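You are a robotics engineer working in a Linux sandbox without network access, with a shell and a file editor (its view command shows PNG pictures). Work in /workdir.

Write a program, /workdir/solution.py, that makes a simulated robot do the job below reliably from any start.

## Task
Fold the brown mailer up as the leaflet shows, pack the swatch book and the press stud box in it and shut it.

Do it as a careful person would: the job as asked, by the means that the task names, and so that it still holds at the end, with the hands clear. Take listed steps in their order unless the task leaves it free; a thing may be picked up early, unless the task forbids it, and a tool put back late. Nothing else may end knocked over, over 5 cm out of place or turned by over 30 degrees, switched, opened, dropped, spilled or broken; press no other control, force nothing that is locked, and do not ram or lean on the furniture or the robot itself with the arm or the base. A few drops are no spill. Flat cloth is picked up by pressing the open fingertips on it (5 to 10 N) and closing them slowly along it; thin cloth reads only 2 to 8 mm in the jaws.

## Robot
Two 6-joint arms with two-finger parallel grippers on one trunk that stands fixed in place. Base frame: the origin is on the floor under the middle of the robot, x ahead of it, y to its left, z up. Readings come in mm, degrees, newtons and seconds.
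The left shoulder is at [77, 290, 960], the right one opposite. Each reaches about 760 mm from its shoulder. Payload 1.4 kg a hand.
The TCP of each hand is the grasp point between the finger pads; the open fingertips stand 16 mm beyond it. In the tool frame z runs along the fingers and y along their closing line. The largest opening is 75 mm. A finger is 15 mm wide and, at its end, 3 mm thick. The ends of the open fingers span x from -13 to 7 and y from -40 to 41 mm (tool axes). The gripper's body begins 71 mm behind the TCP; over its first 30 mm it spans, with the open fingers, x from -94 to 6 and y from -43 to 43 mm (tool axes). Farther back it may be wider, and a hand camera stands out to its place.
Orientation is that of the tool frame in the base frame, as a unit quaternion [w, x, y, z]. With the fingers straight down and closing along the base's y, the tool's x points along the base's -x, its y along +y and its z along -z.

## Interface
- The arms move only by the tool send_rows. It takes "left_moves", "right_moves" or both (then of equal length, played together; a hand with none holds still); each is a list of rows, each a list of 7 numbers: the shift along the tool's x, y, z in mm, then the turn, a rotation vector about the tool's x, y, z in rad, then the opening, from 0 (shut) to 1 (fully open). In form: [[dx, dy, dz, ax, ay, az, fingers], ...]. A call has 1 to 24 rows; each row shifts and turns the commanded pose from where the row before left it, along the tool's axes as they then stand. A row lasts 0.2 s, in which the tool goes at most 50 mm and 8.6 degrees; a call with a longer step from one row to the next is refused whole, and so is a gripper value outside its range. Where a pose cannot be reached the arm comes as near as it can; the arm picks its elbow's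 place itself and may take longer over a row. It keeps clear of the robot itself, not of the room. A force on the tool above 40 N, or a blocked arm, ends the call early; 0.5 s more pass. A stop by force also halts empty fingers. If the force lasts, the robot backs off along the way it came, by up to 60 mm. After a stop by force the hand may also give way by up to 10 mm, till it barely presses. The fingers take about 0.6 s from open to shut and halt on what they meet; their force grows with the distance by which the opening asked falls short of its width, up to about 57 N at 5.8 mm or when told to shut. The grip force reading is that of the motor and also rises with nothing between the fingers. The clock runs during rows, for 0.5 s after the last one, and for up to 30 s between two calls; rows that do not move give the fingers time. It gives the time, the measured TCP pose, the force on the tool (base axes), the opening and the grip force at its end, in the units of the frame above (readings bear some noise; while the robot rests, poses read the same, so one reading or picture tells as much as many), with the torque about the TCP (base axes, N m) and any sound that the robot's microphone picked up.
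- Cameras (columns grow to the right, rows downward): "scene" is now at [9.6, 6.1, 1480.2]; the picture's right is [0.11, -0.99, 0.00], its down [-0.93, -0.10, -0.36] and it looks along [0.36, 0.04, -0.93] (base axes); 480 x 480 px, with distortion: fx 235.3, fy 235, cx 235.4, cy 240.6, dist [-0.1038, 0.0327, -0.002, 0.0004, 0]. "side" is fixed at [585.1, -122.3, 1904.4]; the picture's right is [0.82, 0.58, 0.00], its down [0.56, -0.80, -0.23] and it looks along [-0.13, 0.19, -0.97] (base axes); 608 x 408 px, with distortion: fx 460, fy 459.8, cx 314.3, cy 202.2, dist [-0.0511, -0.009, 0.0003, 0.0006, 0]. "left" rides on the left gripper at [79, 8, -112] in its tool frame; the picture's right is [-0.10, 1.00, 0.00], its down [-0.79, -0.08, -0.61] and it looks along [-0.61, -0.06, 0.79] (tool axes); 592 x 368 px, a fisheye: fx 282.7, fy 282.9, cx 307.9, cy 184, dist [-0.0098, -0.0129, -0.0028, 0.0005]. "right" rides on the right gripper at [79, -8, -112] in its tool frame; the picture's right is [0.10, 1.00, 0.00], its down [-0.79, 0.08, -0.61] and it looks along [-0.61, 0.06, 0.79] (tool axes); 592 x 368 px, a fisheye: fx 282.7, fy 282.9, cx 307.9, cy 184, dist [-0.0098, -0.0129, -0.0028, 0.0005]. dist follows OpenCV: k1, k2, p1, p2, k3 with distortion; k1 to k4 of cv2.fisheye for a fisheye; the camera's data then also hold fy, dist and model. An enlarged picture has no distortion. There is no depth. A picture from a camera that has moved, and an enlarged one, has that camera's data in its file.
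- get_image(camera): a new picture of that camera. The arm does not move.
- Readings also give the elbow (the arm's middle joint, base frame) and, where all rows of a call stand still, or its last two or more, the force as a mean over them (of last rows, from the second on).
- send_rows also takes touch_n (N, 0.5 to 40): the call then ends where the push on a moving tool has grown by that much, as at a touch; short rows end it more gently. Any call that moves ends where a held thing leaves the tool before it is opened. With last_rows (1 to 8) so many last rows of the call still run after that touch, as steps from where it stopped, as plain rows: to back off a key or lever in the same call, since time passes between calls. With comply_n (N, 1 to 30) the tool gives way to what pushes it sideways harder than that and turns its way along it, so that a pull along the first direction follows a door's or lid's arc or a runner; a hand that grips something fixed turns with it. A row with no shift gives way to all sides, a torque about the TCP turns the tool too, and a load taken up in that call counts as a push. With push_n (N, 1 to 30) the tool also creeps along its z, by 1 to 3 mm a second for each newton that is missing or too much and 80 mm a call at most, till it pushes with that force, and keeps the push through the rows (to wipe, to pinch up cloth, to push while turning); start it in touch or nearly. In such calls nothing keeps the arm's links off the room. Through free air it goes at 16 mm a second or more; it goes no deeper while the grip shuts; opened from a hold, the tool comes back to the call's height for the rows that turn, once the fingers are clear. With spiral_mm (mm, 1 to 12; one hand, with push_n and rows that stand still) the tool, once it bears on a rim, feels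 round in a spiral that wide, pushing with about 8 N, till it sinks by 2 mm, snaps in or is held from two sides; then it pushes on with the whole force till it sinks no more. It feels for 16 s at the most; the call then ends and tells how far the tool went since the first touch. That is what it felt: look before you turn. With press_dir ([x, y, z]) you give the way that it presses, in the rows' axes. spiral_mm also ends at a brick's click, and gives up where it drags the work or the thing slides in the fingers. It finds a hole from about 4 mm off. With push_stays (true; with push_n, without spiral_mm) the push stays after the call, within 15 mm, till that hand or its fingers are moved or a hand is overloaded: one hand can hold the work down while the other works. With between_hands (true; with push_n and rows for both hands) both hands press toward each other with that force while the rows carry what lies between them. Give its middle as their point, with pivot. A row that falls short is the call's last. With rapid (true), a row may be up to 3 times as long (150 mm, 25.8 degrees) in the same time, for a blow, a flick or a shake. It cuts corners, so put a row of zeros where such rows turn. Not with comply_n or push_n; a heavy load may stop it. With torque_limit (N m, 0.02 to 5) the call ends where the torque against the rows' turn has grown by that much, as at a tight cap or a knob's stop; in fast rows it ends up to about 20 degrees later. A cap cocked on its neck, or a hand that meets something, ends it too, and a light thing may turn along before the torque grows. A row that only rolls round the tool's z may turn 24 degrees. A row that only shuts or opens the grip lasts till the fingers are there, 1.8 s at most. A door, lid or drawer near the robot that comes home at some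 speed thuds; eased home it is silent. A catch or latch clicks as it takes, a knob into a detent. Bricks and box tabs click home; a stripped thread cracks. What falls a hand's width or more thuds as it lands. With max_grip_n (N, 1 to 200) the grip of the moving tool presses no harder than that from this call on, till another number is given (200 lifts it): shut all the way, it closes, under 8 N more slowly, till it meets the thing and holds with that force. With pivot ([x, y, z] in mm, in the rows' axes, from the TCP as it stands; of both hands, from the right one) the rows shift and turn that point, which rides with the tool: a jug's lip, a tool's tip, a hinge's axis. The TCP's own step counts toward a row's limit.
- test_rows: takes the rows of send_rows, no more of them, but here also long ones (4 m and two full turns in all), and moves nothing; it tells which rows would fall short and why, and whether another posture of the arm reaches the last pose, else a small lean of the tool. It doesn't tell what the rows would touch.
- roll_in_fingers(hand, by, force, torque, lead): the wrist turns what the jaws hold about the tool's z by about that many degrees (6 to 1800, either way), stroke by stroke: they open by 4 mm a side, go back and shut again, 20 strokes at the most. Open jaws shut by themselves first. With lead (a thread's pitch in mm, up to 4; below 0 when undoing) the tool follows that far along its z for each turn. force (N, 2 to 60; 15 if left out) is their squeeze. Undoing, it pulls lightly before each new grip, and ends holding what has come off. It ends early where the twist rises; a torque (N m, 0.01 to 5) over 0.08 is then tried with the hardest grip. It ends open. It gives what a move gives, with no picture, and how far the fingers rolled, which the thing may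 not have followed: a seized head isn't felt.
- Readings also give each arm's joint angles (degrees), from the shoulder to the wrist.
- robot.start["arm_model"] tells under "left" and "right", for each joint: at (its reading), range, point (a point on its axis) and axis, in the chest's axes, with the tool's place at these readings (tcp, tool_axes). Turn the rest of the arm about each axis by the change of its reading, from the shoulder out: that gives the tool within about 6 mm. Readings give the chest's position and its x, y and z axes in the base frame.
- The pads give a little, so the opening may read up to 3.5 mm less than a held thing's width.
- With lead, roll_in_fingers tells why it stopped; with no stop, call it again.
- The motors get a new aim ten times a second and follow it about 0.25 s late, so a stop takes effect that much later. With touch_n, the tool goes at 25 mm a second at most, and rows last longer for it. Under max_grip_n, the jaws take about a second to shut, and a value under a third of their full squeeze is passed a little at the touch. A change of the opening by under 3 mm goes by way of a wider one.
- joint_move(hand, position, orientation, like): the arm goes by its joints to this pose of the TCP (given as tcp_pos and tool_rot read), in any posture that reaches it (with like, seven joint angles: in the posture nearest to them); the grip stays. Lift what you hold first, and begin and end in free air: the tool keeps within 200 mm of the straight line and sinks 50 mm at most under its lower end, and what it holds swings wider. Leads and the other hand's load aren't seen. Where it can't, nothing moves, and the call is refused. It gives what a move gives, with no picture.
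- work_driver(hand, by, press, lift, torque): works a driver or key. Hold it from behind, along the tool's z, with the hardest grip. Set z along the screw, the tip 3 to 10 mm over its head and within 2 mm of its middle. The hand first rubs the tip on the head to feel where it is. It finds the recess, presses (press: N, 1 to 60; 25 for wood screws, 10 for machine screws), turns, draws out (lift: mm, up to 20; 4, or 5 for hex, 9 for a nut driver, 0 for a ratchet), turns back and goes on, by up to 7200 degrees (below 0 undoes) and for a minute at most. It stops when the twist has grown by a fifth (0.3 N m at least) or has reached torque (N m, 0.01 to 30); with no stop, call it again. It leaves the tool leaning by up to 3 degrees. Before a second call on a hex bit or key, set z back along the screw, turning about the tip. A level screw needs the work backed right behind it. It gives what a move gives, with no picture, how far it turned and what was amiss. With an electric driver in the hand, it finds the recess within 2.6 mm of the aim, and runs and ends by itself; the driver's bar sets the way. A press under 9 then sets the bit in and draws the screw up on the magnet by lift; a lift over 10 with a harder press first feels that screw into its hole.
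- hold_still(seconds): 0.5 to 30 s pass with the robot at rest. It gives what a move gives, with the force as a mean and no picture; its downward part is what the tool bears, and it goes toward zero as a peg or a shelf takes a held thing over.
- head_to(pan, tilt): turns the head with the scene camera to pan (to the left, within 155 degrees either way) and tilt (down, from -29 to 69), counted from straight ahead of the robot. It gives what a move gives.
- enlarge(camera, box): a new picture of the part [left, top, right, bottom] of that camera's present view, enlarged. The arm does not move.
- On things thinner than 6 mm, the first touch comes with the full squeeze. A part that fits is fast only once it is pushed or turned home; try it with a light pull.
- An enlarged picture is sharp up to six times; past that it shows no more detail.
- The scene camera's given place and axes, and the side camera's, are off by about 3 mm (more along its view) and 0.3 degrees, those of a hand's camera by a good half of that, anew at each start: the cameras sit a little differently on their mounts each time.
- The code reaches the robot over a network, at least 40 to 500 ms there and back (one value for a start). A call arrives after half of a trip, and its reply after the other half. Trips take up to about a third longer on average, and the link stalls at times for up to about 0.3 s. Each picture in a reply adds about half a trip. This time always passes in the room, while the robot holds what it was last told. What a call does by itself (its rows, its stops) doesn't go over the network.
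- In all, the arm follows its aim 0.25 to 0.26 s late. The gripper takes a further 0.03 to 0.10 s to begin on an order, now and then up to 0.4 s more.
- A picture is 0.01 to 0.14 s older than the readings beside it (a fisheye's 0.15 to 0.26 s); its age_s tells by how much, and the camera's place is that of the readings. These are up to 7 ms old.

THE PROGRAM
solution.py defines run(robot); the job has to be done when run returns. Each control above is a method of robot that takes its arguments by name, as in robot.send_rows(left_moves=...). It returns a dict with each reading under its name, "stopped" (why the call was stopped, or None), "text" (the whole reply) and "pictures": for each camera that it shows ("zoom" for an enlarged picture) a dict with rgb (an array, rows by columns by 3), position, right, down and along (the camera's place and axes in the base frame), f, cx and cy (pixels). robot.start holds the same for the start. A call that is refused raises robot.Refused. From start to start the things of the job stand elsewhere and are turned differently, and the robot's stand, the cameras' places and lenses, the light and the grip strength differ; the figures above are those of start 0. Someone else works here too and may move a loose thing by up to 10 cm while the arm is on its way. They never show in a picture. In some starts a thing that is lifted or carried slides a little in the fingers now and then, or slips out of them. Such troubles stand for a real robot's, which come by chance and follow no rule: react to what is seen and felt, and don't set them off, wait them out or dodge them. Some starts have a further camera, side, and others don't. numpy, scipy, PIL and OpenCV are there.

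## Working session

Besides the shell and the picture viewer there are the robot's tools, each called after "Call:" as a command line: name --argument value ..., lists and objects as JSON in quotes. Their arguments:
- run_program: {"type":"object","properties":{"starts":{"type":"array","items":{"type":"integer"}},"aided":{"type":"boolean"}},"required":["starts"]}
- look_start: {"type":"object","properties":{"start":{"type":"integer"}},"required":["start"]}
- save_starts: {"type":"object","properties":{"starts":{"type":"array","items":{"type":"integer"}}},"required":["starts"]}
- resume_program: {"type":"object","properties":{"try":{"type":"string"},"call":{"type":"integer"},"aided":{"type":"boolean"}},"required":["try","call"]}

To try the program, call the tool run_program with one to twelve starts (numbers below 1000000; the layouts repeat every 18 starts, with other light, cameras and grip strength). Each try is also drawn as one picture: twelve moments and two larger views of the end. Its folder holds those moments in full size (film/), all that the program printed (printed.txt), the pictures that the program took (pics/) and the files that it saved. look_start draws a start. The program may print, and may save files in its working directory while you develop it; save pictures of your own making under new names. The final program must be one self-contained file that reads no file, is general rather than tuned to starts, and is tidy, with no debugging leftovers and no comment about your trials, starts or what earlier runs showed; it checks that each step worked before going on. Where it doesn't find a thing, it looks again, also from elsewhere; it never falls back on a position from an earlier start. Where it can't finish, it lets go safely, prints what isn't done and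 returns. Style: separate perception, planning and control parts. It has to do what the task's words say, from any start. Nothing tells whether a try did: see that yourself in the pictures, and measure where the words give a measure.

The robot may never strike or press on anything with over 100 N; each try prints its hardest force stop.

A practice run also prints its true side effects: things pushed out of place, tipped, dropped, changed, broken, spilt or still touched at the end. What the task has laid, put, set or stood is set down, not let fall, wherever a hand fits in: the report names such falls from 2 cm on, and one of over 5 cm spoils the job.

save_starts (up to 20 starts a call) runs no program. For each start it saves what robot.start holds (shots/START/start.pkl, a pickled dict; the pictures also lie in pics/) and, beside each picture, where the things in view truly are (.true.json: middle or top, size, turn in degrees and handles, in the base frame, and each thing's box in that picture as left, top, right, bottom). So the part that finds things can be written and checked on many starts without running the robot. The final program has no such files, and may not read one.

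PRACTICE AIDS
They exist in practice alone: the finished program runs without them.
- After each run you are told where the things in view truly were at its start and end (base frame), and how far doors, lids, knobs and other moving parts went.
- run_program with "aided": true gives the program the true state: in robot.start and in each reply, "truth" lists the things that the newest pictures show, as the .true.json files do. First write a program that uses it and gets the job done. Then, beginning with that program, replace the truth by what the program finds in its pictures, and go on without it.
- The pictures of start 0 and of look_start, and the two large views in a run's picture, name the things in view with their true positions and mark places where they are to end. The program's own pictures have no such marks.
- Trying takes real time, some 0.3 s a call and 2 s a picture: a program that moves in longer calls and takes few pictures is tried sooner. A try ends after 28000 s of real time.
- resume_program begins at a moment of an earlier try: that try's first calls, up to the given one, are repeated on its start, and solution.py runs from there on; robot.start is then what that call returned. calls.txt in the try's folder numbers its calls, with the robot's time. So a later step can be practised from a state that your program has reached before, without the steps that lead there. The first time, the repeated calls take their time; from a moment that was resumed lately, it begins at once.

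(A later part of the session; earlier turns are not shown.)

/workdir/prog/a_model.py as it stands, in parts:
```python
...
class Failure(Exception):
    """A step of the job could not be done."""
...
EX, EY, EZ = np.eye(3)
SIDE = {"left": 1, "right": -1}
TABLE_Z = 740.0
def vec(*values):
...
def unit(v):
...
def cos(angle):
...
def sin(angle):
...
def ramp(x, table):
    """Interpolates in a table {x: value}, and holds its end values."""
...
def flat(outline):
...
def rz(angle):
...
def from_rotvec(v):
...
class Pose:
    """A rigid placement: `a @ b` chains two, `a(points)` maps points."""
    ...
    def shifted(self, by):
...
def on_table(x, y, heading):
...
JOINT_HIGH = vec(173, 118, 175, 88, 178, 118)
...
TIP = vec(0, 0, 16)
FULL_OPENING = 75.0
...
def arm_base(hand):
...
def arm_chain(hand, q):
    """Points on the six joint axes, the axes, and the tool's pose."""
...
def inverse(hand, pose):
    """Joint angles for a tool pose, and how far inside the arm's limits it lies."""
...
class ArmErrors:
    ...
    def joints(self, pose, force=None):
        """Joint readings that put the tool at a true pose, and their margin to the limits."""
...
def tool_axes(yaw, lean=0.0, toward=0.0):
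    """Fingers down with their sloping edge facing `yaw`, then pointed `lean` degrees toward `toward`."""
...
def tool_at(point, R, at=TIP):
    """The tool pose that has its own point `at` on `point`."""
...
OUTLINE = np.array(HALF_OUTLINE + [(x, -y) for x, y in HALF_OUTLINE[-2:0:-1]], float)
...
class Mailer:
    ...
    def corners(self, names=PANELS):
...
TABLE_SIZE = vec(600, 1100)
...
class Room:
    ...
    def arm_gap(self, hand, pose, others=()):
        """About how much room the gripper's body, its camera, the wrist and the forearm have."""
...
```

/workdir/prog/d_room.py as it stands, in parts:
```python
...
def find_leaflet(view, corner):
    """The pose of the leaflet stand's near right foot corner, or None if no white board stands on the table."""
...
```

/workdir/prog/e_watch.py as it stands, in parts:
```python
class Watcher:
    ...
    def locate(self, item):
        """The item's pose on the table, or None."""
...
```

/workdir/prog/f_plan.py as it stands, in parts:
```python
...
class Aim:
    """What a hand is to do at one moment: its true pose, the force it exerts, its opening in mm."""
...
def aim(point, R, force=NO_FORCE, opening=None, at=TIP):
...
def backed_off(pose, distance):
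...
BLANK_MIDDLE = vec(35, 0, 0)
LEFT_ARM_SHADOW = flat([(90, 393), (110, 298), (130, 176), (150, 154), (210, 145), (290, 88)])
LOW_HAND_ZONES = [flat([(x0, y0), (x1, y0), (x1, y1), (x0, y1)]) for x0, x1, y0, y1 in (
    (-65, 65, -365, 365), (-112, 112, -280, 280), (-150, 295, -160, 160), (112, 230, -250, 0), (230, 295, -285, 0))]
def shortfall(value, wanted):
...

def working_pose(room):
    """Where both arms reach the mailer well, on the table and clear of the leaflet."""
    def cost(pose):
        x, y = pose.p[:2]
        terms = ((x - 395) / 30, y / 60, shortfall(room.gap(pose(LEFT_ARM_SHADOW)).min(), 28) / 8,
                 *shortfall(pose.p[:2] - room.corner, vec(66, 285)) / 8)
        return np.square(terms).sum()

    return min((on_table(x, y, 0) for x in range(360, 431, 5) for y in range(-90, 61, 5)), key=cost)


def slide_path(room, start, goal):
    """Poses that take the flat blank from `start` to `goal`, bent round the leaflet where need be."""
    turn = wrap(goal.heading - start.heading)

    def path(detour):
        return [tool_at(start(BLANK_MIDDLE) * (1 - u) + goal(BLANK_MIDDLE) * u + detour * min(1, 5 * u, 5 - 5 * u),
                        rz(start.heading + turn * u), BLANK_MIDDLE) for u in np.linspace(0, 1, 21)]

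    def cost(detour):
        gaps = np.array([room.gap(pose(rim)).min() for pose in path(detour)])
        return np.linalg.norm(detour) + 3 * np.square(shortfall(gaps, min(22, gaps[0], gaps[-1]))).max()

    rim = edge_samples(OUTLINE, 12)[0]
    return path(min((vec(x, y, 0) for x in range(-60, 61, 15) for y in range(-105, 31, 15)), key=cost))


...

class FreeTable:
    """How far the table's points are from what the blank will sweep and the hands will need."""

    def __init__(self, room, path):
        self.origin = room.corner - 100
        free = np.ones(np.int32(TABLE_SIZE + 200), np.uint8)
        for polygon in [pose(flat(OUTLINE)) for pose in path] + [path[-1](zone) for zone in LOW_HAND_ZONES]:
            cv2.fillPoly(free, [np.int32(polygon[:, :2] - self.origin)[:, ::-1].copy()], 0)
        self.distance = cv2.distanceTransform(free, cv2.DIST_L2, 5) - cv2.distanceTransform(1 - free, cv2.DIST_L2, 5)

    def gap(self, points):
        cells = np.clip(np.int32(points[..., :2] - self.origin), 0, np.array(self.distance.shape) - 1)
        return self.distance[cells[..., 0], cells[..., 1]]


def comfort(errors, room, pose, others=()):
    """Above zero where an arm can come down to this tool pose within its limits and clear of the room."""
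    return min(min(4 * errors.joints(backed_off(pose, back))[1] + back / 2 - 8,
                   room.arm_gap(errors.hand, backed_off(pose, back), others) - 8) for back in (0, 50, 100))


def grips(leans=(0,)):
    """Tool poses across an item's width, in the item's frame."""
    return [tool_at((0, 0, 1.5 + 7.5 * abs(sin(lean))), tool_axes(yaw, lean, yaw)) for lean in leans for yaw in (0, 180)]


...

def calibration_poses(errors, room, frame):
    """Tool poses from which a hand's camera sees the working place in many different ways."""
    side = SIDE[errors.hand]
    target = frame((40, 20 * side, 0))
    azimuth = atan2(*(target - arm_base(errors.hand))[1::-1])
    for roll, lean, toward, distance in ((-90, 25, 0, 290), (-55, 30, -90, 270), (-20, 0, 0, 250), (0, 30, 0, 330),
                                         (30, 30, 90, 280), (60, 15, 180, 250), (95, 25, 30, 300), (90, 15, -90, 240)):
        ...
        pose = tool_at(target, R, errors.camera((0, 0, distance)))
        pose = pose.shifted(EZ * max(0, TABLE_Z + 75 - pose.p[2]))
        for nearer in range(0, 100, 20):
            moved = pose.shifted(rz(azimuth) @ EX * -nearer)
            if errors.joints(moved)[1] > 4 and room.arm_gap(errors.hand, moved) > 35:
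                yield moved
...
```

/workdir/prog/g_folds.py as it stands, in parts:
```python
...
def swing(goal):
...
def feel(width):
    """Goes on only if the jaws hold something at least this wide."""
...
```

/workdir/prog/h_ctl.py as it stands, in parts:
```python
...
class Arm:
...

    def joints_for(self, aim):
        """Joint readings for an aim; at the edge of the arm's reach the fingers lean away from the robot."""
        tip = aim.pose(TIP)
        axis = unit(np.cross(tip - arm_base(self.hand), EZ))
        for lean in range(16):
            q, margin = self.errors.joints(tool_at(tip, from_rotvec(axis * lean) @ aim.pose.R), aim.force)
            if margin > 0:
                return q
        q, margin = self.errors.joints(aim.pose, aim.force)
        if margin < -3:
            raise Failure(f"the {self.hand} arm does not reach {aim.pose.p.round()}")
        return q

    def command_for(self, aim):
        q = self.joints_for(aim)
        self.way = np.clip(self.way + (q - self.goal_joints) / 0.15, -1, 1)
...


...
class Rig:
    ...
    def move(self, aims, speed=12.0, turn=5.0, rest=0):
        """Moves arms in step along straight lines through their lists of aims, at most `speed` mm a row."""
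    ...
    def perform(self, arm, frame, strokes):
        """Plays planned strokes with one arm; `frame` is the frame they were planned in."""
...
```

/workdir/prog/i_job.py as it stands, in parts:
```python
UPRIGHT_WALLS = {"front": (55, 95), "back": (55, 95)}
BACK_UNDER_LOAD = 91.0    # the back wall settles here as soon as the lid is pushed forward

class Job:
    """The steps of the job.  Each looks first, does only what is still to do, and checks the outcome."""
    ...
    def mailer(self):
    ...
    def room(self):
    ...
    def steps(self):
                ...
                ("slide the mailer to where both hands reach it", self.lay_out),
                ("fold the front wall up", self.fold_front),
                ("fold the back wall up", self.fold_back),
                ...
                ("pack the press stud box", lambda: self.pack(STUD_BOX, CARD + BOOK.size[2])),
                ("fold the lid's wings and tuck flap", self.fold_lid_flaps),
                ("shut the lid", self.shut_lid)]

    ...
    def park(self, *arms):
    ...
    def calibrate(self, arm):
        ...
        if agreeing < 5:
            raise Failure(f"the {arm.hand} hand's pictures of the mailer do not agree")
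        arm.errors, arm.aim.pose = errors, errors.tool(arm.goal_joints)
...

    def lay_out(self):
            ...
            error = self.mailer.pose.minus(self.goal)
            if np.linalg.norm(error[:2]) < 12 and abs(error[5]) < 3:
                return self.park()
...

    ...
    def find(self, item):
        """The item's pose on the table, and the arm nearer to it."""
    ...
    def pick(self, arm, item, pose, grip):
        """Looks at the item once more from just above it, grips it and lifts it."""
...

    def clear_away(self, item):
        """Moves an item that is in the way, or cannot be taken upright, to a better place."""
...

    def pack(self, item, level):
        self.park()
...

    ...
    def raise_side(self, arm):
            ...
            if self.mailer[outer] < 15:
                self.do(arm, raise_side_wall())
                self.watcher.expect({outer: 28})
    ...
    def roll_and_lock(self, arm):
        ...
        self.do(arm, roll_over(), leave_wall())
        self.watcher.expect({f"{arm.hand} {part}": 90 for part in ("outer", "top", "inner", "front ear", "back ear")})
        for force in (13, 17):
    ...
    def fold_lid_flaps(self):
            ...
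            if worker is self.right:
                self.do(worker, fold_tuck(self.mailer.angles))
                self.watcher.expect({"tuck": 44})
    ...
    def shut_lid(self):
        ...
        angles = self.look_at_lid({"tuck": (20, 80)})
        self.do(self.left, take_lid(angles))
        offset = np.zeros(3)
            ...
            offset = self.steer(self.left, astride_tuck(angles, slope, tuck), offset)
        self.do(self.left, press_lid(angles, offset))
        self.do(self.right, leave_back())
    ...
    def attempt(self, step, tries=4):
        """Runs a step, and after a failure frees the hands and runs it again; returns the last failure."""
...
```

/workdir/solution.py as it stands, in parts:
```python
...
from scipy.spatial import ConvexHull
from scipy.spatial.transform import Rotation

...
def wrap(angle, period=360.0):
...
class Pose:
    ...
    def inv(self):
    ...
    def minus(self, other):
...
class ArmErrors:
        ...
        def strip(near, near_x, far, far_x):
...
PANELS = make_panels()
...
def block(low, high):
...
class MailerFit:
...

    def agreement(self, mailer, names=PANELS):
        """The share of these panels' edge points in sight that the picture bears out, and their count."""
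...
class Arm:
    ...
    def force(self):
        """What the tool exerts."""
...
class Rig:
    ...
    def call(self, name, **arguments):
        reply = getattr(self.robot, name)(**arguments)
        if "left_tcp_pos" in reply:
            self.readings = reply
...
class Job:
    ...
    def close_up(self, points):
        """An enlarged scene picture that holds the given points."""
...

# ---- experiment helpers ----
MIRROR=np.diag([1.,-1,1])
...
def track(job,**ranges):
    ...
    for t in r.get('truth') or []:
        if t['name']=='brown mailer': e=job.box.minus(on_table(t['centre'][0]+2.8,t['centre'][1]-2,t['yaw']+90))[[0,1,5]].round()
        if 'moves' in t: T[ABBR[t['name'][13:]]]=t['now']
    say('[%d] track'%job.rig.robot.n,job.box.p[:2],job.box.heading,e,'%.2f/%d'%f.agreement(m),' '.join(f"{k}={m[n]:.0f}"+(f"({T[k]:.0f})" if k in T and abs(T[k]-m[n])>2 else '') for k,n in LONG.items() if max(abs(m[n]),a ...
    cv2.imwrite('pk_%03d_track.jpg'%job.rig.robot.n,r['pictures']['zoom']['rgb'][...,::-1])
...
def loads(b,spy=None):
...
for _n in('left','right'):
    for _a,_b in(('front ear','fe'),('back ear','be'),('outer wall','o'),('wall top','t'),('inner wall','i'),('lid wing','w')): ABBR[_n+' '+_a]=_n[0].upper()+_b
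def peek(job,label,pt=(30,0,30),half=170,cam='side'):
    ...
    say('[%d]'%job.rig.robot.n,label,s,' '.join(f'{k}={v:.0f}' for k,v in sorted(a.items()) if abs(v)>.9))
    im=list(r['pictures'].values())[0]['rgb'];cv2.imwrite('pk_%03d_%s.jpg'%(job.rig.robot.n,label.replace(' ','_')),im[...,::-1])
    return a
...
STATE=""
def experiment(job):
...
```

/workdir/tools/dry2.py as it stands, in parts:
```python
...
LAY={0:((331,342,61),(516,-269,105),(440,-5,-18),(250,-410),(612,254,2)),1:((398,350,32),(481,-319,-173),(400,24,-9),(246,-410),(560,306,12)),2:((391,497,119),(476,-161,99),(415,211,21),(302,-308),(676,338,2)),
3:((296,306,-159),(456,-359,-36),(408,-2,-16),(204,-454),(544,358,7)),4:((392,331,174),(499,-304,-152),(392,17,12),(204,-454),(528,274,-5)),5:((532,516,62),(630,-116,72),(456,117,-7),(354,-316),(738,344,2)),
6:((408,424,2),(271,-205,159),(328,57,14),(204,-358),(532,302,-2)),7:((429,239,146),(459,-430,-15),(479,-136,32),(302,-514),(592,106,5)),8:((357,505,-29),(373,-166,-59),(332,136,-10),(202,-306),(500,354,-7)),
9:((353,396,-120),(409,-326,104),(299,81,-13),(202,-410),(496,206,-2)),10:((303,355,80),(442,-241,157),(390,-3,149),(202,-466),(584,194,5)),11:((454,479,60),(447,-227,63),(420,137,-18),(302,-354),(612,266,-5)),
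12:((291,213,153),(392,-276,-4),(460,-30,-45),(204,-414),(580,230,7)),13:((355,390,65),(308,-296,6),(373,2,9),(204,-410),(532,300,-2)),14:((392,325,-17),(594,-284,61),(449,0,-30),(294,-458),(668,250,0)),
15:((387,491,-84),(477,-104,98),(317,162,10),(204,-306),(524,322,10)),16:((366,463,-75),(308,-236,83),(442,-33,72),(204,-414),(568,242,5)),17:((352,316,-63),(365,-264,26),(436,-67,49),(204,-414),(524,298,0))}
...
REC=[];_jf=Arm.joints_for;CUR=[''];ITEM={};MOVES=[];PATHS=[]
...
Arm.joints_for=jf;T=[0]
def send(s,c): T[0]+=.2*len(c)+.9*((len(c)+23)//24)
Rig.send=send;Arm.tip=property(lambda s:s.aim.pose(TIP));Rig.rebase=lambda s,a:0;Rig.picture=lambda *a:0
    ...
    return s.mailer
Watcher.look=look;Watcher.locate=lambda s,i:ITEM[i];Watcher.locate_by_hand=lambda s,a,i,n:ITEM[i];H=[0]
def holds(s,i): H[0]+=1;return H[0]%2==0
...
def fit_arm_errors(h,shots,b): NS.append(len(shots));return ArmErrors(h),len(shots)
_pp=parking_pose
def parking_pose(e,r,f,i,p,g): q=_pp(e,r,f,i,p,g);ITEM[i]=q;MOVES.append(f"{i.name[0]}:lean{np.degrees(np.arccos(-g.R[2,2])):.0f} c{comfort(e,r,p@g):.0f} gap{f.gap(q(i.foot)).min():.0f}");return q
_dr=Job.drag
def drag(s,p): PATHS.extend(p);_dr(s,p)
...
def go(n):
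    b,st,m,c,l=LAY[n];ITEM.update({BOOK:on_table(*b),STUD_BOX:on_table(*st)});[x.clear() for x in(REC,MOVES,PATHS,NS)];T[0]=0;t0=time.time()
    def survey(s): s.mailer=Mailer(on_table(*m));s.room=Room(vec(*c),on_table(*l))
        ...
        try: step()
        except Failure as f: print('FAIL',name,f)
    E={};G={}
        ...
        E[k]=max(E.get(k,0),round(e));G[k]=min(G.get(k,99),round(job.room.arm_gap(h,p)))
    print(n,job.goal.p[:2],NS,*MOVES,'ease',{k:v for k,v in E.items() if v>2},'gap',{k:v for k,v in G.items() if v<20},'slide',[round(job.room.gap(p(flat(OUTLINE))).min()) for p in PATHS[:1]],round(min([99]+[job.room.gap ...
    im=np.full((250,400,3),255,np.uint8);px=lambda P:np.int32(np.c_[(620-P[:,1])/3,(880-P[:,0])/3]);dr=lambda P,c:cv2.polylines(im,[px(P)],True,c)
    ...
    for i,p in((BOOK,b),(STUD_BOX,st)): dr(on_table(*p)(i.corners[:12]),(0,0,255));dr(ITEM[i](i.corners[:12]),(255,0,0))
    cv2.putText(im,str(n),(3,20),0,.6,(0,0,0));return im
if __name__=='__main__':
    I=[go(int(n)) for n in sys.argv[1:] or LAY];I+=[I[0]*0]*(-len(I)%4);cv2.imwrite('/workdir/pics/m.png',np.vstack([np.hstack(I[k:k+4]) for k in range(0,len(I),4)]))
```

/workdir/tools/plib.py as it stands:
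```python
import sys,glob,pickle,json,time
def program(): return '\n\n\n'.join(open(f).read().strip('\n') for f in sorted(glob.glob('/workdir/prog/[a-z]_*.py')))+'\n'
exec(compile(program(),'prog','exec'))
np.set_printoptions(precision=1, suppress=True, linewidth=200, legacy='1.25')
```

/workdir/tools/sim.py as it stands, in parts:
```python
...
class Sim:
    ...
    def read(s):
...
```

View /workdir/pics/m.png

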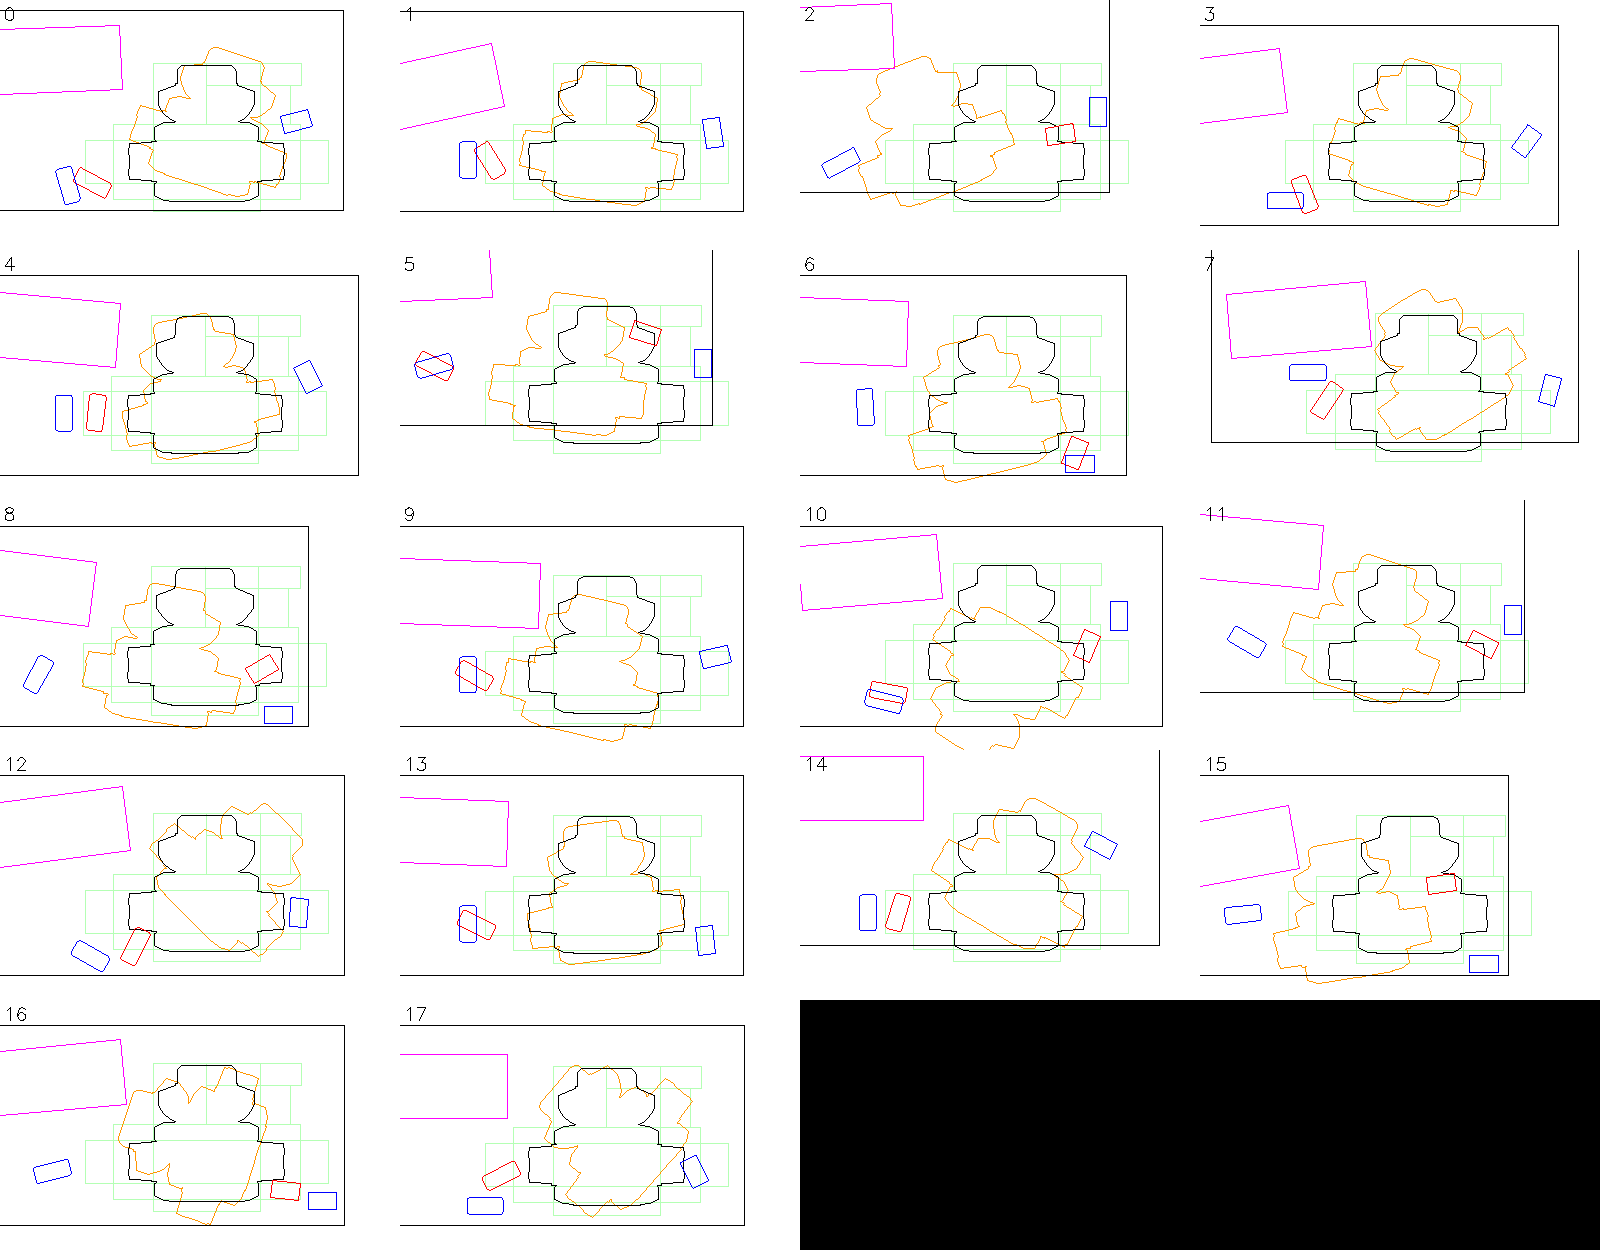

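```bash
cd /workdir && python3 - <<'EOF'
s=open('prog/f_plan.py').read()
i,j=s.index('class FreeTable'),s.index('def comfort')
s=s[:i]+'''def needed_areas(room, start, goal):
    """What the blank will sweep on its way to `goal`, and where the hands will work low round it."""
    return [pose(flat(OUTLINE)) for pose in slide_path(room, start, goal)] + [goal(zone) for zone in LOW_HAND_ZONES]


class FreeTable:
    """How far the table's points are from the given polygons."""

    def __init__(self, room, polygons):
        self.corner = room.corner
        free = np.ones(np.int32(TABLE_SIZE + 200), np.uint8)
        for polygon in polygons:
            cv2.fillPoly(free, [self.cells(polygon)[:, ::-1].copy()], 0)
        self.distance = cv2.distanceTransform(free, cv2.DIST_L2, 5)

    def cells(self, points):
        return np.int32(np.clip(points[..., :2] - self.corner + 100, 0, TABLE_SIZE + 199))

    def gap(self, points):
        cells = self.cells(points)
        return self.distance[cells[..., 0], cells[..., 1]].min(-1)

    def places(self, item, hand, near):
        """Free poses for an item within a hand's reach, the roomiest and nearest first."""
        spots = np.array([(*self.corner + (x, y), TABLE_Z) for x in range(34, 420, 8) for y in range(34, 1050, 8)])
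        spots = spots[np.linalg.norm((spots - arm_base(hand))[:, :2], axis=1) < 500]
        headings = np.arange(0, 180, 15)
        feet = np.array([spots[:, None] + item.foot @ rz(heading).T for heading in headings])
        gaps, edges = self.gap(feet), (feet[..., :2] - self.corner).min((2, 3))
        costs = np.linalg.norm(spots - near, axis=1) + shortfall(gaps, 30) ** 2 + shortfall(edges, 20) ** 2
        usable = np.argwhere((gaps > 14) & (edges > 6))
        for turn, spot in usable[costs[tuple(usable.T)].argsort()[:600]]:
            for half_turn in (0, 180):
                yield Pose(spots[spot], rz(headings[turn] + half_turn))


'''+s[j:]
i,j=s.index('def grips('),s.index('def calibration_poses')
s=s[:i]+'''ANY_LEAN = (0, 10, -10, 20, -20, 30, -30, 38, 45)


def best_grip(errors, room, pose, leans=(0,), others=()):
    """The first comfortable tool pose across the width of an item at `pose`, in the item's frame, and its comfort."""
    best = (None, -np.inf)
    for lean in leans:
        for yaw in (0, 180):
            grip = tool_at((0, 0, 1.5 + 7.5 * abs(sin(lean))), tool_axes(yaw, lean, yaw))
            best = max(best, (grip, comfort(errors, room, pose @ grip, others)), key=lambda pair: pair[1])
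        if best[1] > 8:
            break
    return best


def parking_pose(room, places, giver, grip, taker, leans=(0,)):
    """The first of `places` at which one arm can set an item down with `grip` and another take it, or None."""
    return next((place for place in places
                 if comfort(giver, room, place @ grip) > 0 and best_grip(taker, room, place, leans)[1] > 8), None)


'''+s[j:]
s=s.replace('''        for nearer in range(0, 100, 20):
            moved = pose.shifted(rz(azimuth) @ EX * -nearer)
            if errors.joints(moved)[1] > 4 and room.arm_gap(errors.hand, moved) > 35:''','''        for outward in sorted(range(-80, 81, 20), key=abs):
            moved = pose.shifted(rz(azimuth) @ EX * outward)
            if errors.joints(moved)[1] > 4 and room.arm_gap(errors.hand, moved) > 30:''')
open('prog/f_plan.py','w').write(s)
s=open('prog/i_job.py').read()
i,j=s.index('    def clear_away'),s.index('    def pack(')
s=s[:i]+'''    def carry(self, arm, item, pose, grip, goal):
        self.pick(arm, item, pose, grip)
        place = goal @ grip
        self.rig.swing({arm: Aim(place.shifted(45 * EZ))})
        self.rig.perform(arm, place, [feel(item.size[1] - 8)])
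        self.rig.move({arm: [Aim(place.shifted(8 * EZ)), Aim(place, -1.5 * EZ)]}, speed=7, rest=1)
        self.rig.grip(arm, FULL_OPENING)
        self.rig.move({arm: [Aim(place), Aim(backed_off(place, 100))]})
        self.park(arm)

    def clear_away(self, item):
        """Moves an item that is in the way or cannot be taken upright; the other arm takes over if room is short."""
        needed = needed_areas(self.room, self.mailer.pose, self.goal)
        pose, arm = self.find(item)
        if FreeTable(self.room, needed).gap(pose(item.foot)) > 8 and best_grip(arm.errors, self.room, pose)[1] > 0:
            return
        other = BOOK if item is STUD_BOX else STUD_BOX
        taken = [place(other.foot[:4]) for place in [self.watcher.locate(other)] if place]
        for taker in (self.left if arm is self.right else self.right, None):
            grip = best_grip(arm.errors, self.room, pose, ANY_LEAN)[0]
            places = FreeTable(self.room, needed + taken).places(item, arm.hand, pose.p)
            goal = parking_pose(self.room, places, arm.errors, grip, arm.errors)
            if goal:
                return self.carry(arm, item, pose, grip, goal)
            if taker:
                beside_blank = FreeTable(self.room, [self.mailer.pose(flat(OUTLINE))] + taken)
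                goal = parking_pose(self.room, beside_blank.places(item, arm.hand, arm_base(taker.hand)),
                                    arm.errors, grip, taker.errors, ANY_LEAN)
            if not goal:
                raise Failure(f"there is no free place for the {item.name}")
            self.carry(arm, item, pose, grip, goal)
            pose, arm = goal, taker

'''+s[j:]
open('prog/i_job.py','w').write(s)
s=open('tools/dry2.py').read()
i,j=s.index('_pp=parking_pose'),s.index('_dr=Job.drag')
s=s[:i]+'''_ca=Job.carry
def carry(s,a,i,p,g,q): _ca(s,a,i,p,g,q);ITEM[i]=q;VIA.append((i,q));MOVES.append(f"{i.name[0]}{a.hand[0]}:{np.degrees(np.arccos(-g.R[2,2])):.0f}")
Job.carry=carry;VIA=[]
'''+s[j:]
s=s.replace("(REC,MOVES,PATHS,NS)","(REC,MOVES,PATHS,NS,VIA)").replace("def send(s,c): ","def send(s,c): s.clicks=2;").replace("print('FAIL',name,f)","print('FAIL',name,f);break").replace("    cv2.putText","    for i,q in VIA: dr(q(i.corners[:12]),(255,0,0))\n    cv2.putText").replace("if v<20}","if v<8}").replace("np.vstack([np.hstack(I[k:k+4]) for k in range(0,len(I),4)]))","cv2.resize(np.vstack([np.hstack(I[k:k+4]) for k in range(0,len(I),4)]),None,fx=.8,fy=.8,interpolation=3))")
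open('tools/dry2.py','w').write(s)
EOF
python3 tools/dry2.py 2 5 7 8 9 10 16 17| sed "s/'//g" | cut -c1-330
```

```text
2 [395.   0.] [8, 6] pr:0 pl:0 ease {r:slide: 11, l:slide: 3, l:pack: 4} gap {r:bend_front: 4, r:bend_back: 4} slide [11] 8 686 3
5 [420.   0.] [8, 7] sl:10 pr:45 pl:30 ease {l:pack: 3} gap {} slide [101] 99 710 3
7 [395. -65.] [6, 8] sl:0 pr:0 ease {} gap {r:bend_front: 4, r:bend_back: 4} slide [11] 11 680 3
8 [385.   5.] [7, 7] pr:0 pl:10 ease {} gap {r:slide: 6, r:raise_by_ear: 0, r:bend_front: -3, r:bend_back: -6, l:fold_wing: 7} slide [67] 57 682 3
9 [360.   0.] [6, 5] sl:0 pr:0 ease {} gap {r:lift_ear: -5, r:raise_by_ear: -18, r:bend_front: -27, r:bend_back: -31, l:leave_wall: 0, l:clamp_wall: 1, r:leave_wall: 0} slide [22] 22 660 3
10 [395.   0.] [8, 8] sl:0 pr:0 ease {r:pack: 3} gap {r:bend_front: 4, r:bend_back: 4} slide [28] 25 720 4
16 [395.   0.] [8, 8] pr:0 ease {} gap {r:bend_front: 4, r:bend_back: 4} slide [22] 6 673 3
17 [385.   0.] [8, 8] sl:0 pr:0 ease {} gap {l:slide: 7, r:raise_by_ear: 0, r:bend_front: -3, r:bend_back: -6} slide [98] 76 684 4
```

View /workdir/pics/m.png

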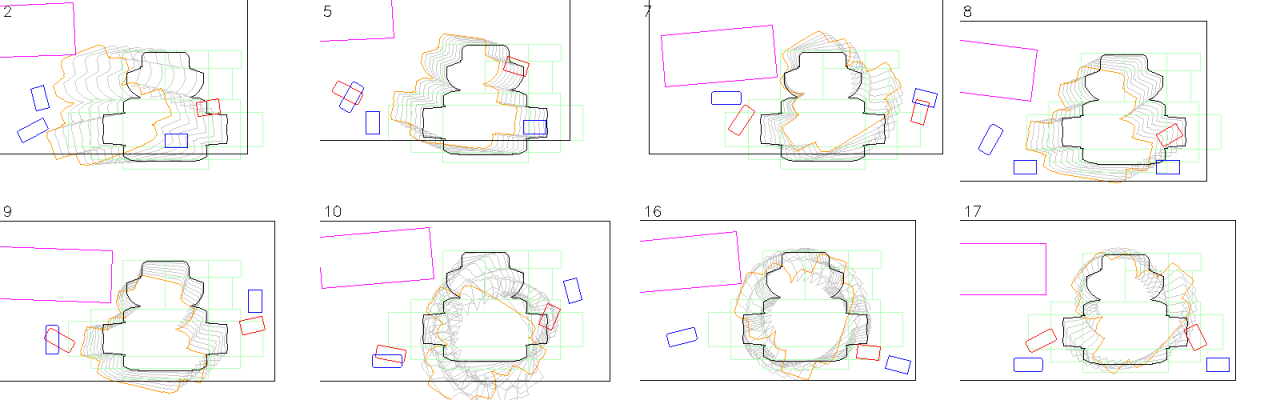

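```bash
cd /workdir && python3 - <<'EOF'
s=open('prog/f_plan.py').read()
s=s.replace("rz(start.heading + turn * u), BLANK_MIDDLE) for u in np.linspace(0, 1, 21)]","rz(start.heading + ramp(u, {0.15: 0, 1: turn})), BLANK_MIDDLE) for u in np.linspace(0, 1, 21)]")
open('prog/f_plan.py','w').write(s)
s=open('prog/h_ctl.py').read()
i,j=s.index('    def joints_for'),s.index('    def command_for')
s=s[:i]+'''    def joints_for(self, aim):
        """Joint readings for an aim; at the arm's limits the fingers turn or lean a little about their tips."""
        tip, R = aim.pose(TIP), aim.pose.R
        outward = from_rotvec(unit(np.cross(tip - arm_base(self.hand), EZ)))
        for _ in range(24):
            q, margin = self.errors.joints(tool_at(tip, R), aim.force)
            if margin > 0:
                return q
            R = (rz(-self.side * np.sign(q[5])) if abs(q[5]) > JOINT_HIGH[5] else outward) @ R
        q, margin = self.errors.joints(aim.pose, aim.force)
        if margin < -6:
            raise Failure(f"the {self.hand} arm does not reach {aim.pose.p.round()}")
        return q

'''+s[j:]
open('prog/h_ctl.py','w').write(s)
EOF
cat > /tmp/q1.py <<'EOF'
__name__='x';exec(open('/workdir/tools/dry2.py').read())
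def grid(a,b,st=12): return np.stack(np.meshgrid(*[np.linspace(u,v,2+int(abs(v-u)/st)) for u,v in zip(a,b)]),-1).reshape(-1,3)
def tube(a,b,r):
    a,b=vec(*a),vec(*b);d=unit(b-a);u=unit(np.cross(d,(.3,.5,.8)));v=np.cross(d,u);t=np.arange(0,360,30)
    return (np.linspace(a,b,2+int(np.linalg.norm(b-a)/20))[:,None]+r*(cos(t)[:,None]*u+sin(t)[:,None]*v)).reshape(-1,3)
TP=dict(fin=np.vstack([grid((ramp(-z,{-16:-6,40:-58,55:-95}),-22,z),(6,22,z)) for z in(-20,-40,-55)]),body=grid((-97,-45,-101),(7,45,-71)),neck=tube((-44,0,-101),(-44,0,-200),30),cam=grid((68,-23,-135),(98,23,-105)))
def parts(h,p):
    J,ax,_=arm_chain(h,inverse(h,p)[0]);return {k:p(v) for k,v in TP.items()}|dict(motor=tube(J[4],J[4]+ax[4]*SIDE[h]*95,30),wrist=tube(J[4],J[3],36),fore=tube(J[3],J[2],32))
LAY[99]=((355,450,65),(400,-450,0),(395,0,0),(204,-560),(700,400,0));go(99);P={};S={}
for k,p,e,h in REC[::2]:
    for n,c in parts(h,p).items():
        d=np.hypot(np.maximum(c[:,0]-170,0),np.maximum(abs(c[:,2]-870)-20,0)).min();P[k]=min(P.get(k,(999,)),(round(d),n))
        m=c[:,1]>190
        if h=='left' and m.any(): x=c[m,0]-395-.5*(c[m,2]-740);S[k]=max(S.get(k,(-999,)),(round(x.max()),n,round(c[m][x.argmax(),1])))
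print({k:v for k,v in P.items() if v[0]<60});print({k:v for k,v in S.items() if v[0]>50})
def working_pose(r): return on_table(*LAY[99][2])
for h in(-8,8): LAY[99]=LAY[99][:2]+((395,0,h),)+LAY[99][3:];go(99)
EOF
python3 /tmp/q1.py | sed "s/'//g" | cut -c1-600
```

```text
99 [395.   0.] [8, 8] ease {} gap {r:bend_front: 4, r:bend_back: 4} slide [] 99 616 3
{l:measure: (40, cam), r:measure: (40, cam), r:lift_ear: (43, cam), r:raise_by_ear: (23, cam), r:bend_front: (15, neck), r:bend_back: (14, cam), l:roll_over: (58, cam), l:leave_wall: (46, cam), l:clamp_wall: (47, cam), r:roll_over: (58, cam), r:leave_wall: (46, cam)}
{l:measure: (70, cam, 248), l:hold_for: (97, motor, 229), l:sweep_ear: (113, body, 289), l:fold_wing: (99, motor, 316)}
99 [395.   0.] [8, 8] ease {} gap {r:raise_by_ear: -18, r:bend_front: -18, r:bend_back: -17} slide [] 99 617 4
99 [395.   0.] [8, 8] ease {} gap {} slide [] 99 618 3
```

```bash
cd /workdir && cat > /tmp/q2.py <<'EOF'
exec(open('/tmp/q1.py').read().split('for k,p,e,h in REC')[0])
C={h:np.vstack([c for k,p,e,hh in REC if hh==h and 'measure' not in k for c in parts(h,p).values()])-(395,0,740) for h in SIDE}
c=C['left']
for y in(130,160,200,250,300,350,400): m=c[c[:,1]>y];print(m[(m[:,0]-.5*m[:,2]).argmax()].round(),end='')
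print()
c=np.vstack(list(C.values()));c=c[abs(c[:,2]-130)<28]
for sl in(-.2,-.1,0,.1,.2): print(c[(c[:,0]-sl*c[:,1]).argmin()].round(),end='')
EOF
python3 /tmp/q2.py | tail -2
```

```text
[202. 131.  96.][221. 163. 190.][140. 300.  54.][140. 300.  54.][140. 302.  66.][172. 358. 158.][166. 401. 206.]
[-203. -256.  158.][-211. -179.  125.][-211. -179.  125.][-206.   52.  103.][-166.  322.  141.]
```

```bash
cd /workdir && python3 - <<'EOF'
s=open('prog/f_plan.py').read()
s=s.replace("LEFT_ARM_SHADOW = flat([(90, 393), (110, 298), (130, 176), (150, 154), (210, 145), (290, 88)])",
"""WORK_EXTREMES = vec((290, 88, 0), (210, 145, 0), (221, 163, 190), (140, 300, 54), (172, 358, 158), (166, 401, 206),
                    (-166, 322, 141), (-206, 52, 115), (-211, -179, 125), (-203, -256, 145))""")
i,j=s.index('def working_pose'),s.index('def slide_path')
s=s[:i]+'''def working_pose(room):
    """Where both arms reach the mailer well, and it and they stay on the table and clear of the room."""
    def cost(pose):
        terms = np.r_[(pose.p[0] - 395) / 25, pose.p[1] / 50, pose.heading / 4,
                      shortfall(room.gap(pose(WORK_EXTREMES)), 30) / 8,
                      shortfall(pose.p[:2] - room.corner, vec(66, 285)) / 8]
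        return terms @ terms

    return min((on_table(x, y, heading) for x in range(370, 435, 4) for y in range(-90, 61, 6)
                for heading in range(-3, 9)), key=cost)


'''+s[j:]
open('prog/f_plan.py','w').write(s)
s=open('prog/i_job.py').read()
s=s.replace("np.linalg.norm(error[:2]) < 12 and abs(error[5]) < 3","np.all(np.abs(error[[0, 1, 5]]) < (7, 12, 2.5))")
open('prog/i_job.py','w').write(s)
EOF
cat > tools/harness.py <<'EOF'


# ---- development harness ----
import pickle, base64, zlib, traceback, sys, io, time
np.set_printoptions(precision=1, suppress=True, linewidth=200, legacy='1.25')
def say(*a): print(*[round(float(x),2) if isinstance(x,(float,np.floating)) else x for x in a],file=_OUT,flush=True)
ABBR={'front wall':'F','back wall':'B','lid':'lid','tuck flap':'tuck'}
for _n in('left','right'):
    for _a,_b in(('front ear','fe'),('back ear','be'),('outer wall','o'),('wall top','t'),('inner wall','i'),('lid wing','w')): ABBR[_n+' '+_a]=_n[0].upper()+_b
LONG={(n[0].upper()+''.join(w[0] for w in n.split()[1:]) if ' ' in n else {'front':'F','back':'B'}.get(n,n)):n for n in PANELS if n!='floor'}
class Spy:
    def __init__(s,robot,n): s._r=robot;s.start=robot.start;s.Refused=robot.Refused;s.n=n;s.log=[];s.last={}
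    def __getattr__(s,name):
        def f(**k):
            s.n+=1;r=getattr(s._r,name)(**k);s.last=r
            s.log.append((s.n,name,k,{x:({c:{u:w for u,w in p.items() if u!='rgb'} for c,p in y.items()} if x=='pictures' else y) for x,y in r.items()}))
            odd=[l for l in r['text'].split('\n') if any(w in l for w in('short','heard','stopped'))]
            if odd: say('  #',s.n,*[o[:110] for o in odd])
            return r
        return f
def truth():
    T={}
    for t in SPY.last.get('truth') or []:
        if 'moves' in t: T[ABBR[t['name'][13:]]]=t['now']
        elif 'centre' in t: T[t['name']]=t
    return T
def keep(label): cv2.imwrite('pk_%03d_%s.jpg'%(SPY.n,label.replace(' ','_')),list(SPY.last['pictures'].values())[0]['rgb'][...,::-1],[1,96])
def patch(cls,name):
    def deco(f): old=getattr(cls,name);setattr(cls,name,lambda *a,**k:f(old,*a,**k))
    return deco
@patch(MailerFit,'agreement')
def _(old,s,m): global AG;AG=old(s,m);return AG
@patch(Watcher,'look')
def _(old,s,ranges=None):
    before=s.mailer;LOOKS.append((SPY.n+1,before.pose.p,before.pose.heading,before.angles,ranges,(s.scene.pose.p,s.scene.pose.R),[(a.hand,a.pose.p,a.pose.R,a.width) for a in s.rig.arms]))
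    try: return old(s,ranges)
    finally:
        m=s.mailer;T=truth();t=T.get('brown mailer');keep('look');e=m.pose.minus(on_table(*t['centre'][:2],t['yaw']+90))[[0,1,5]].round() if t else ''
        say('[%d]'%SPY.n,'%.0f,%.0f,%.0f'%(*m.pose.p[:2],m.pose.heading),e,'%.2f'%AG,*[f"{k}={m[n]:.0f}"+(f"({T[k]:.0f})" if abs(T.get(k,m[n])-m[n])>3 else '') for k,n in LONG.items() if n in(ranges or{}) or abs(T.get(k,m[n])-m[n])>(8 if k[1:] not in('t','i') else 14)])
def _item(s,how,item,p):
    t=truth().get(item.name);keep(how);say('[%d]'%SPY.n,how,item.name[:5],p and np.r_[p.p[:2],p.heading].round(),p and t and np.r_[p.p[:2]-t['centre'][:2],wrap(p.heading-t['yaw'],180)].round());return p
@patch(Watcher,'locate')
def _(old,s,item): return _item(s,'loc',item,old(s,item))
@patch(Watcher,'locate_by_hand')
def _(old,s,arm,item,near): return _item(s,'hand',item,old(s,arm,item,near))
@patch(Watcher,'holds')
def _(old,s,item):
    r=old(s,item);t=truth().get(item.name);keep('holds');say('[%d]'%SPY.n,'holds',r,t and(s.mailer.pose.inv()(t['centre']).round(),t['yaw'],t['tilt']));return r
@patch(Watcher,'survey')
def _(old,s):
    old(s);l=find_leaflet(s.scene,s.room.corner);g=working_pose(s.room);pickle.dump(s.scene.data,open('scene.pkl','wb'))
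    say('survey',s.mailer.pose.p[:2],s.mailer.pose.heading,s.room.corner,l and np.r_[l.p[:2],l.heading],'goal',g.p[:2],g.heading)
_fae=fit_arm_errors
def fit_arm_errors(h,shots,b): r=_fae(h,shots,b);say('cal',len(shots),r[1],r[0].params[:9].round());return r
@patch(Rig,'perform')
def _(old,s,arm,frame,strokes):
    name=getattr(strokes,'__name__','')
    for i,st in enumerate(strokes):
        old(s,arm,frame,[st])
        print(SPY.n,arm.hand[0],name,i,st.kind,'tip',frame.inv()(arm.tip).round(),'err',((arm.tip-arm.aim.pose(TIP))@frame.R).round(),'F',arm.force@frame.R,'w',arm.width,file=_DET,flush=True)
        if (name,i) in PEEK: peek(f'{name}{i}')
def peek(label):
    w=JOB.watcher;w.close_up(w.mailer.pose(block((-110,-150,0),(130,150,100))));keep(label);T=truth()
    print('   ',label,*[f'{k}={T[k]:.0f}' for k in LONG if abs(T.get(k,0))>1.5],file=_DET,flush=True)
class _P(pickle.Pickler):
    def persistent_id(s,o):
        if isinstance(o,Spy): return 'robot'
        if isinstance(o,type) and globals().get(o.__name__) is o and o.__name__!='Rotation': return o.__name__
        if isinstance(o,np.ndarray) and o.size>50000: return o.shape
class _U(pickle.Unpickler):
    def persistent_load(s,i): return SPY if i=='robot' else np.zeros(i,'f') if isinstance(i,tuple) else globals()[i]
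def run(robot):
    global _OUT,_DET,SPY,JOB,LOOKS
    _OUT=open('out.txt','w');_DET=open('det.txt','w');SPY=Spy(robot,0);LOOKS=[];first=0
    try:
        if STATE:
            SPY.n,first,b=pickle.loads(zlib.decompress(base64.b64decode(STATE)));JOB=_U(io.BytesIO(b)).load()
            if 'left_tcp_pos' in robot.start: JOB.rig.readings=robot.start
        else: JOB=Job(SPY)
        if 'experiment' in globals(): experiment(JOB)
        for i,(name,step) in list(enumerate(JOB.steps()))[first:LAST+1]:
            def logged():
                try: return step()
                except Failure as f: say('!! FAIL',SPY.n,f);raise
            t=JOB.attempt(logged,TRIES)
            if t: say('!! GAVE UP',name,t);break
            b=io.BytesIO();_P(b).dump(JOB);pickle.dump((SPY.n,i+1,b.getvalue()),open(f'ck_{i}.pkl','wb'));say('== CK',i,name[:22],'call',SPY.n,'t',JOB.rig.readings['time_s'])
    except Exception:
        say(*[l.strip()[-40:] for l in traceback.format_exc().split("\n") if l.startswith("  File")],traceback.format_exc()[-200:])
    pickle.dump(SPY.log,open('log.pkl','wb'));pickle.dump(LOOKS,open('looks.pkl','wb'))
PEEK={('lift_ear',3),('raise_by_ear',6),('bend_front',3),('bend_back',4),('raise_side_wall',4),('roll_over',3),('roll_over',4),('roll_over',5),('lay_in',5),('fold_wing',3),('fold_tuck',5),('take_lid',3),('press_lid',0),('press_lid',2)}
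EOF
cat > tools/mk.py <<'EOF'
#!/usr/bin/env python3
"""mk.py final | mk.py LAST TRIES [run_glob ck [exp]] -> solution.py"""
import sys,glob,zlib,base64,pickle
src='\n\n\n'.join(open(f).read().strip('\n') for f in sorted(glob.glob('/workdir/prog/[a-z]_*.py')))+'\n';a=sys.argv[1:]
if a[0]!='final':
    st=''
    if len(a)>2:
        run=glob.glob(f'/workdir/runs/{a[2]}')[0];b=open(f'{run}/ck_{a[3]}.pkl','rb').read();print('resume',run.split('/')[-1],'call',pickle.loads(b)[0]);st=base64.b64encode(zlib.compress(b)).decode()
    src+=open('/workdir/tools/harness.py').read()+f'\nSTATE="{st}";LAST={a[0]};TRIES={a[1]}\n'+(open(a[4]).read() if len(a)>4 else '')
compile(src,'solution.py','exec');open('/workdir/solution.py','w').write(src)
EOF
chmod +x tools/mk.py
python3 tools/dry2.py 5 7 9 16 17| sed "s/'//g" | cut -c1-230; tools/mk.py 10 2
```

```text
5 [418.   0.] [8, 7] sl:10 pr:45 pl:30 ease {l:pack: 3} gap {} slide [101] 99 709 4
7 [410. -66.] [6, 8] sl:0 pr:0 ease {} gap {} slide [11] 11 678 3
9 [406. -18.] [8, 7] sl:0 pr:0 ease {r:raise_by_ear: 3, r:bend_back: 4, l:hold_rim: 4, l:leave_rim: 4} gap {l:hold_for: -3} slide [22] 22 678 3
16 [406.   0.] [8, 8] pr:0 ease {} gap {} slide [22] 9 676 3
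17 [406. -36.] [7, 8] sl:0 pr:0 ease {} gap {} slide [98] 97 675 3
```

```bash
cd /workdir && sed -i 's/(221, 163, 190), (140, 300, 54), (172, 358, 158), (166, 401, 206),/(221, 163, 190), (160, 229, 118), (140, 300, 54), (172, 358, 158),/; s/^                    (-166, 322, 141)/                    (166, 401, 206), (-166, 322, 141)/; s/pose(WORK_EXTREMES)), 30) \/ 8/pose(WORK_EXTREMES)), 25) \/ 8/' prog/f_plan.py && python3 tools/dry2.py 9 0| sed "s/'//g" | cut -c1-230; tools/mk.py 10 2
```

```text
9 [398.  -6.] [7, 7] sl:0 pr:0 ease {} gap {l:hold_for: 0} slide [22] 22 675 4
0 [402.   0.] [8, 8] sl:0 pr:0 ease {} gap {} slide [54] 52 681 3
```

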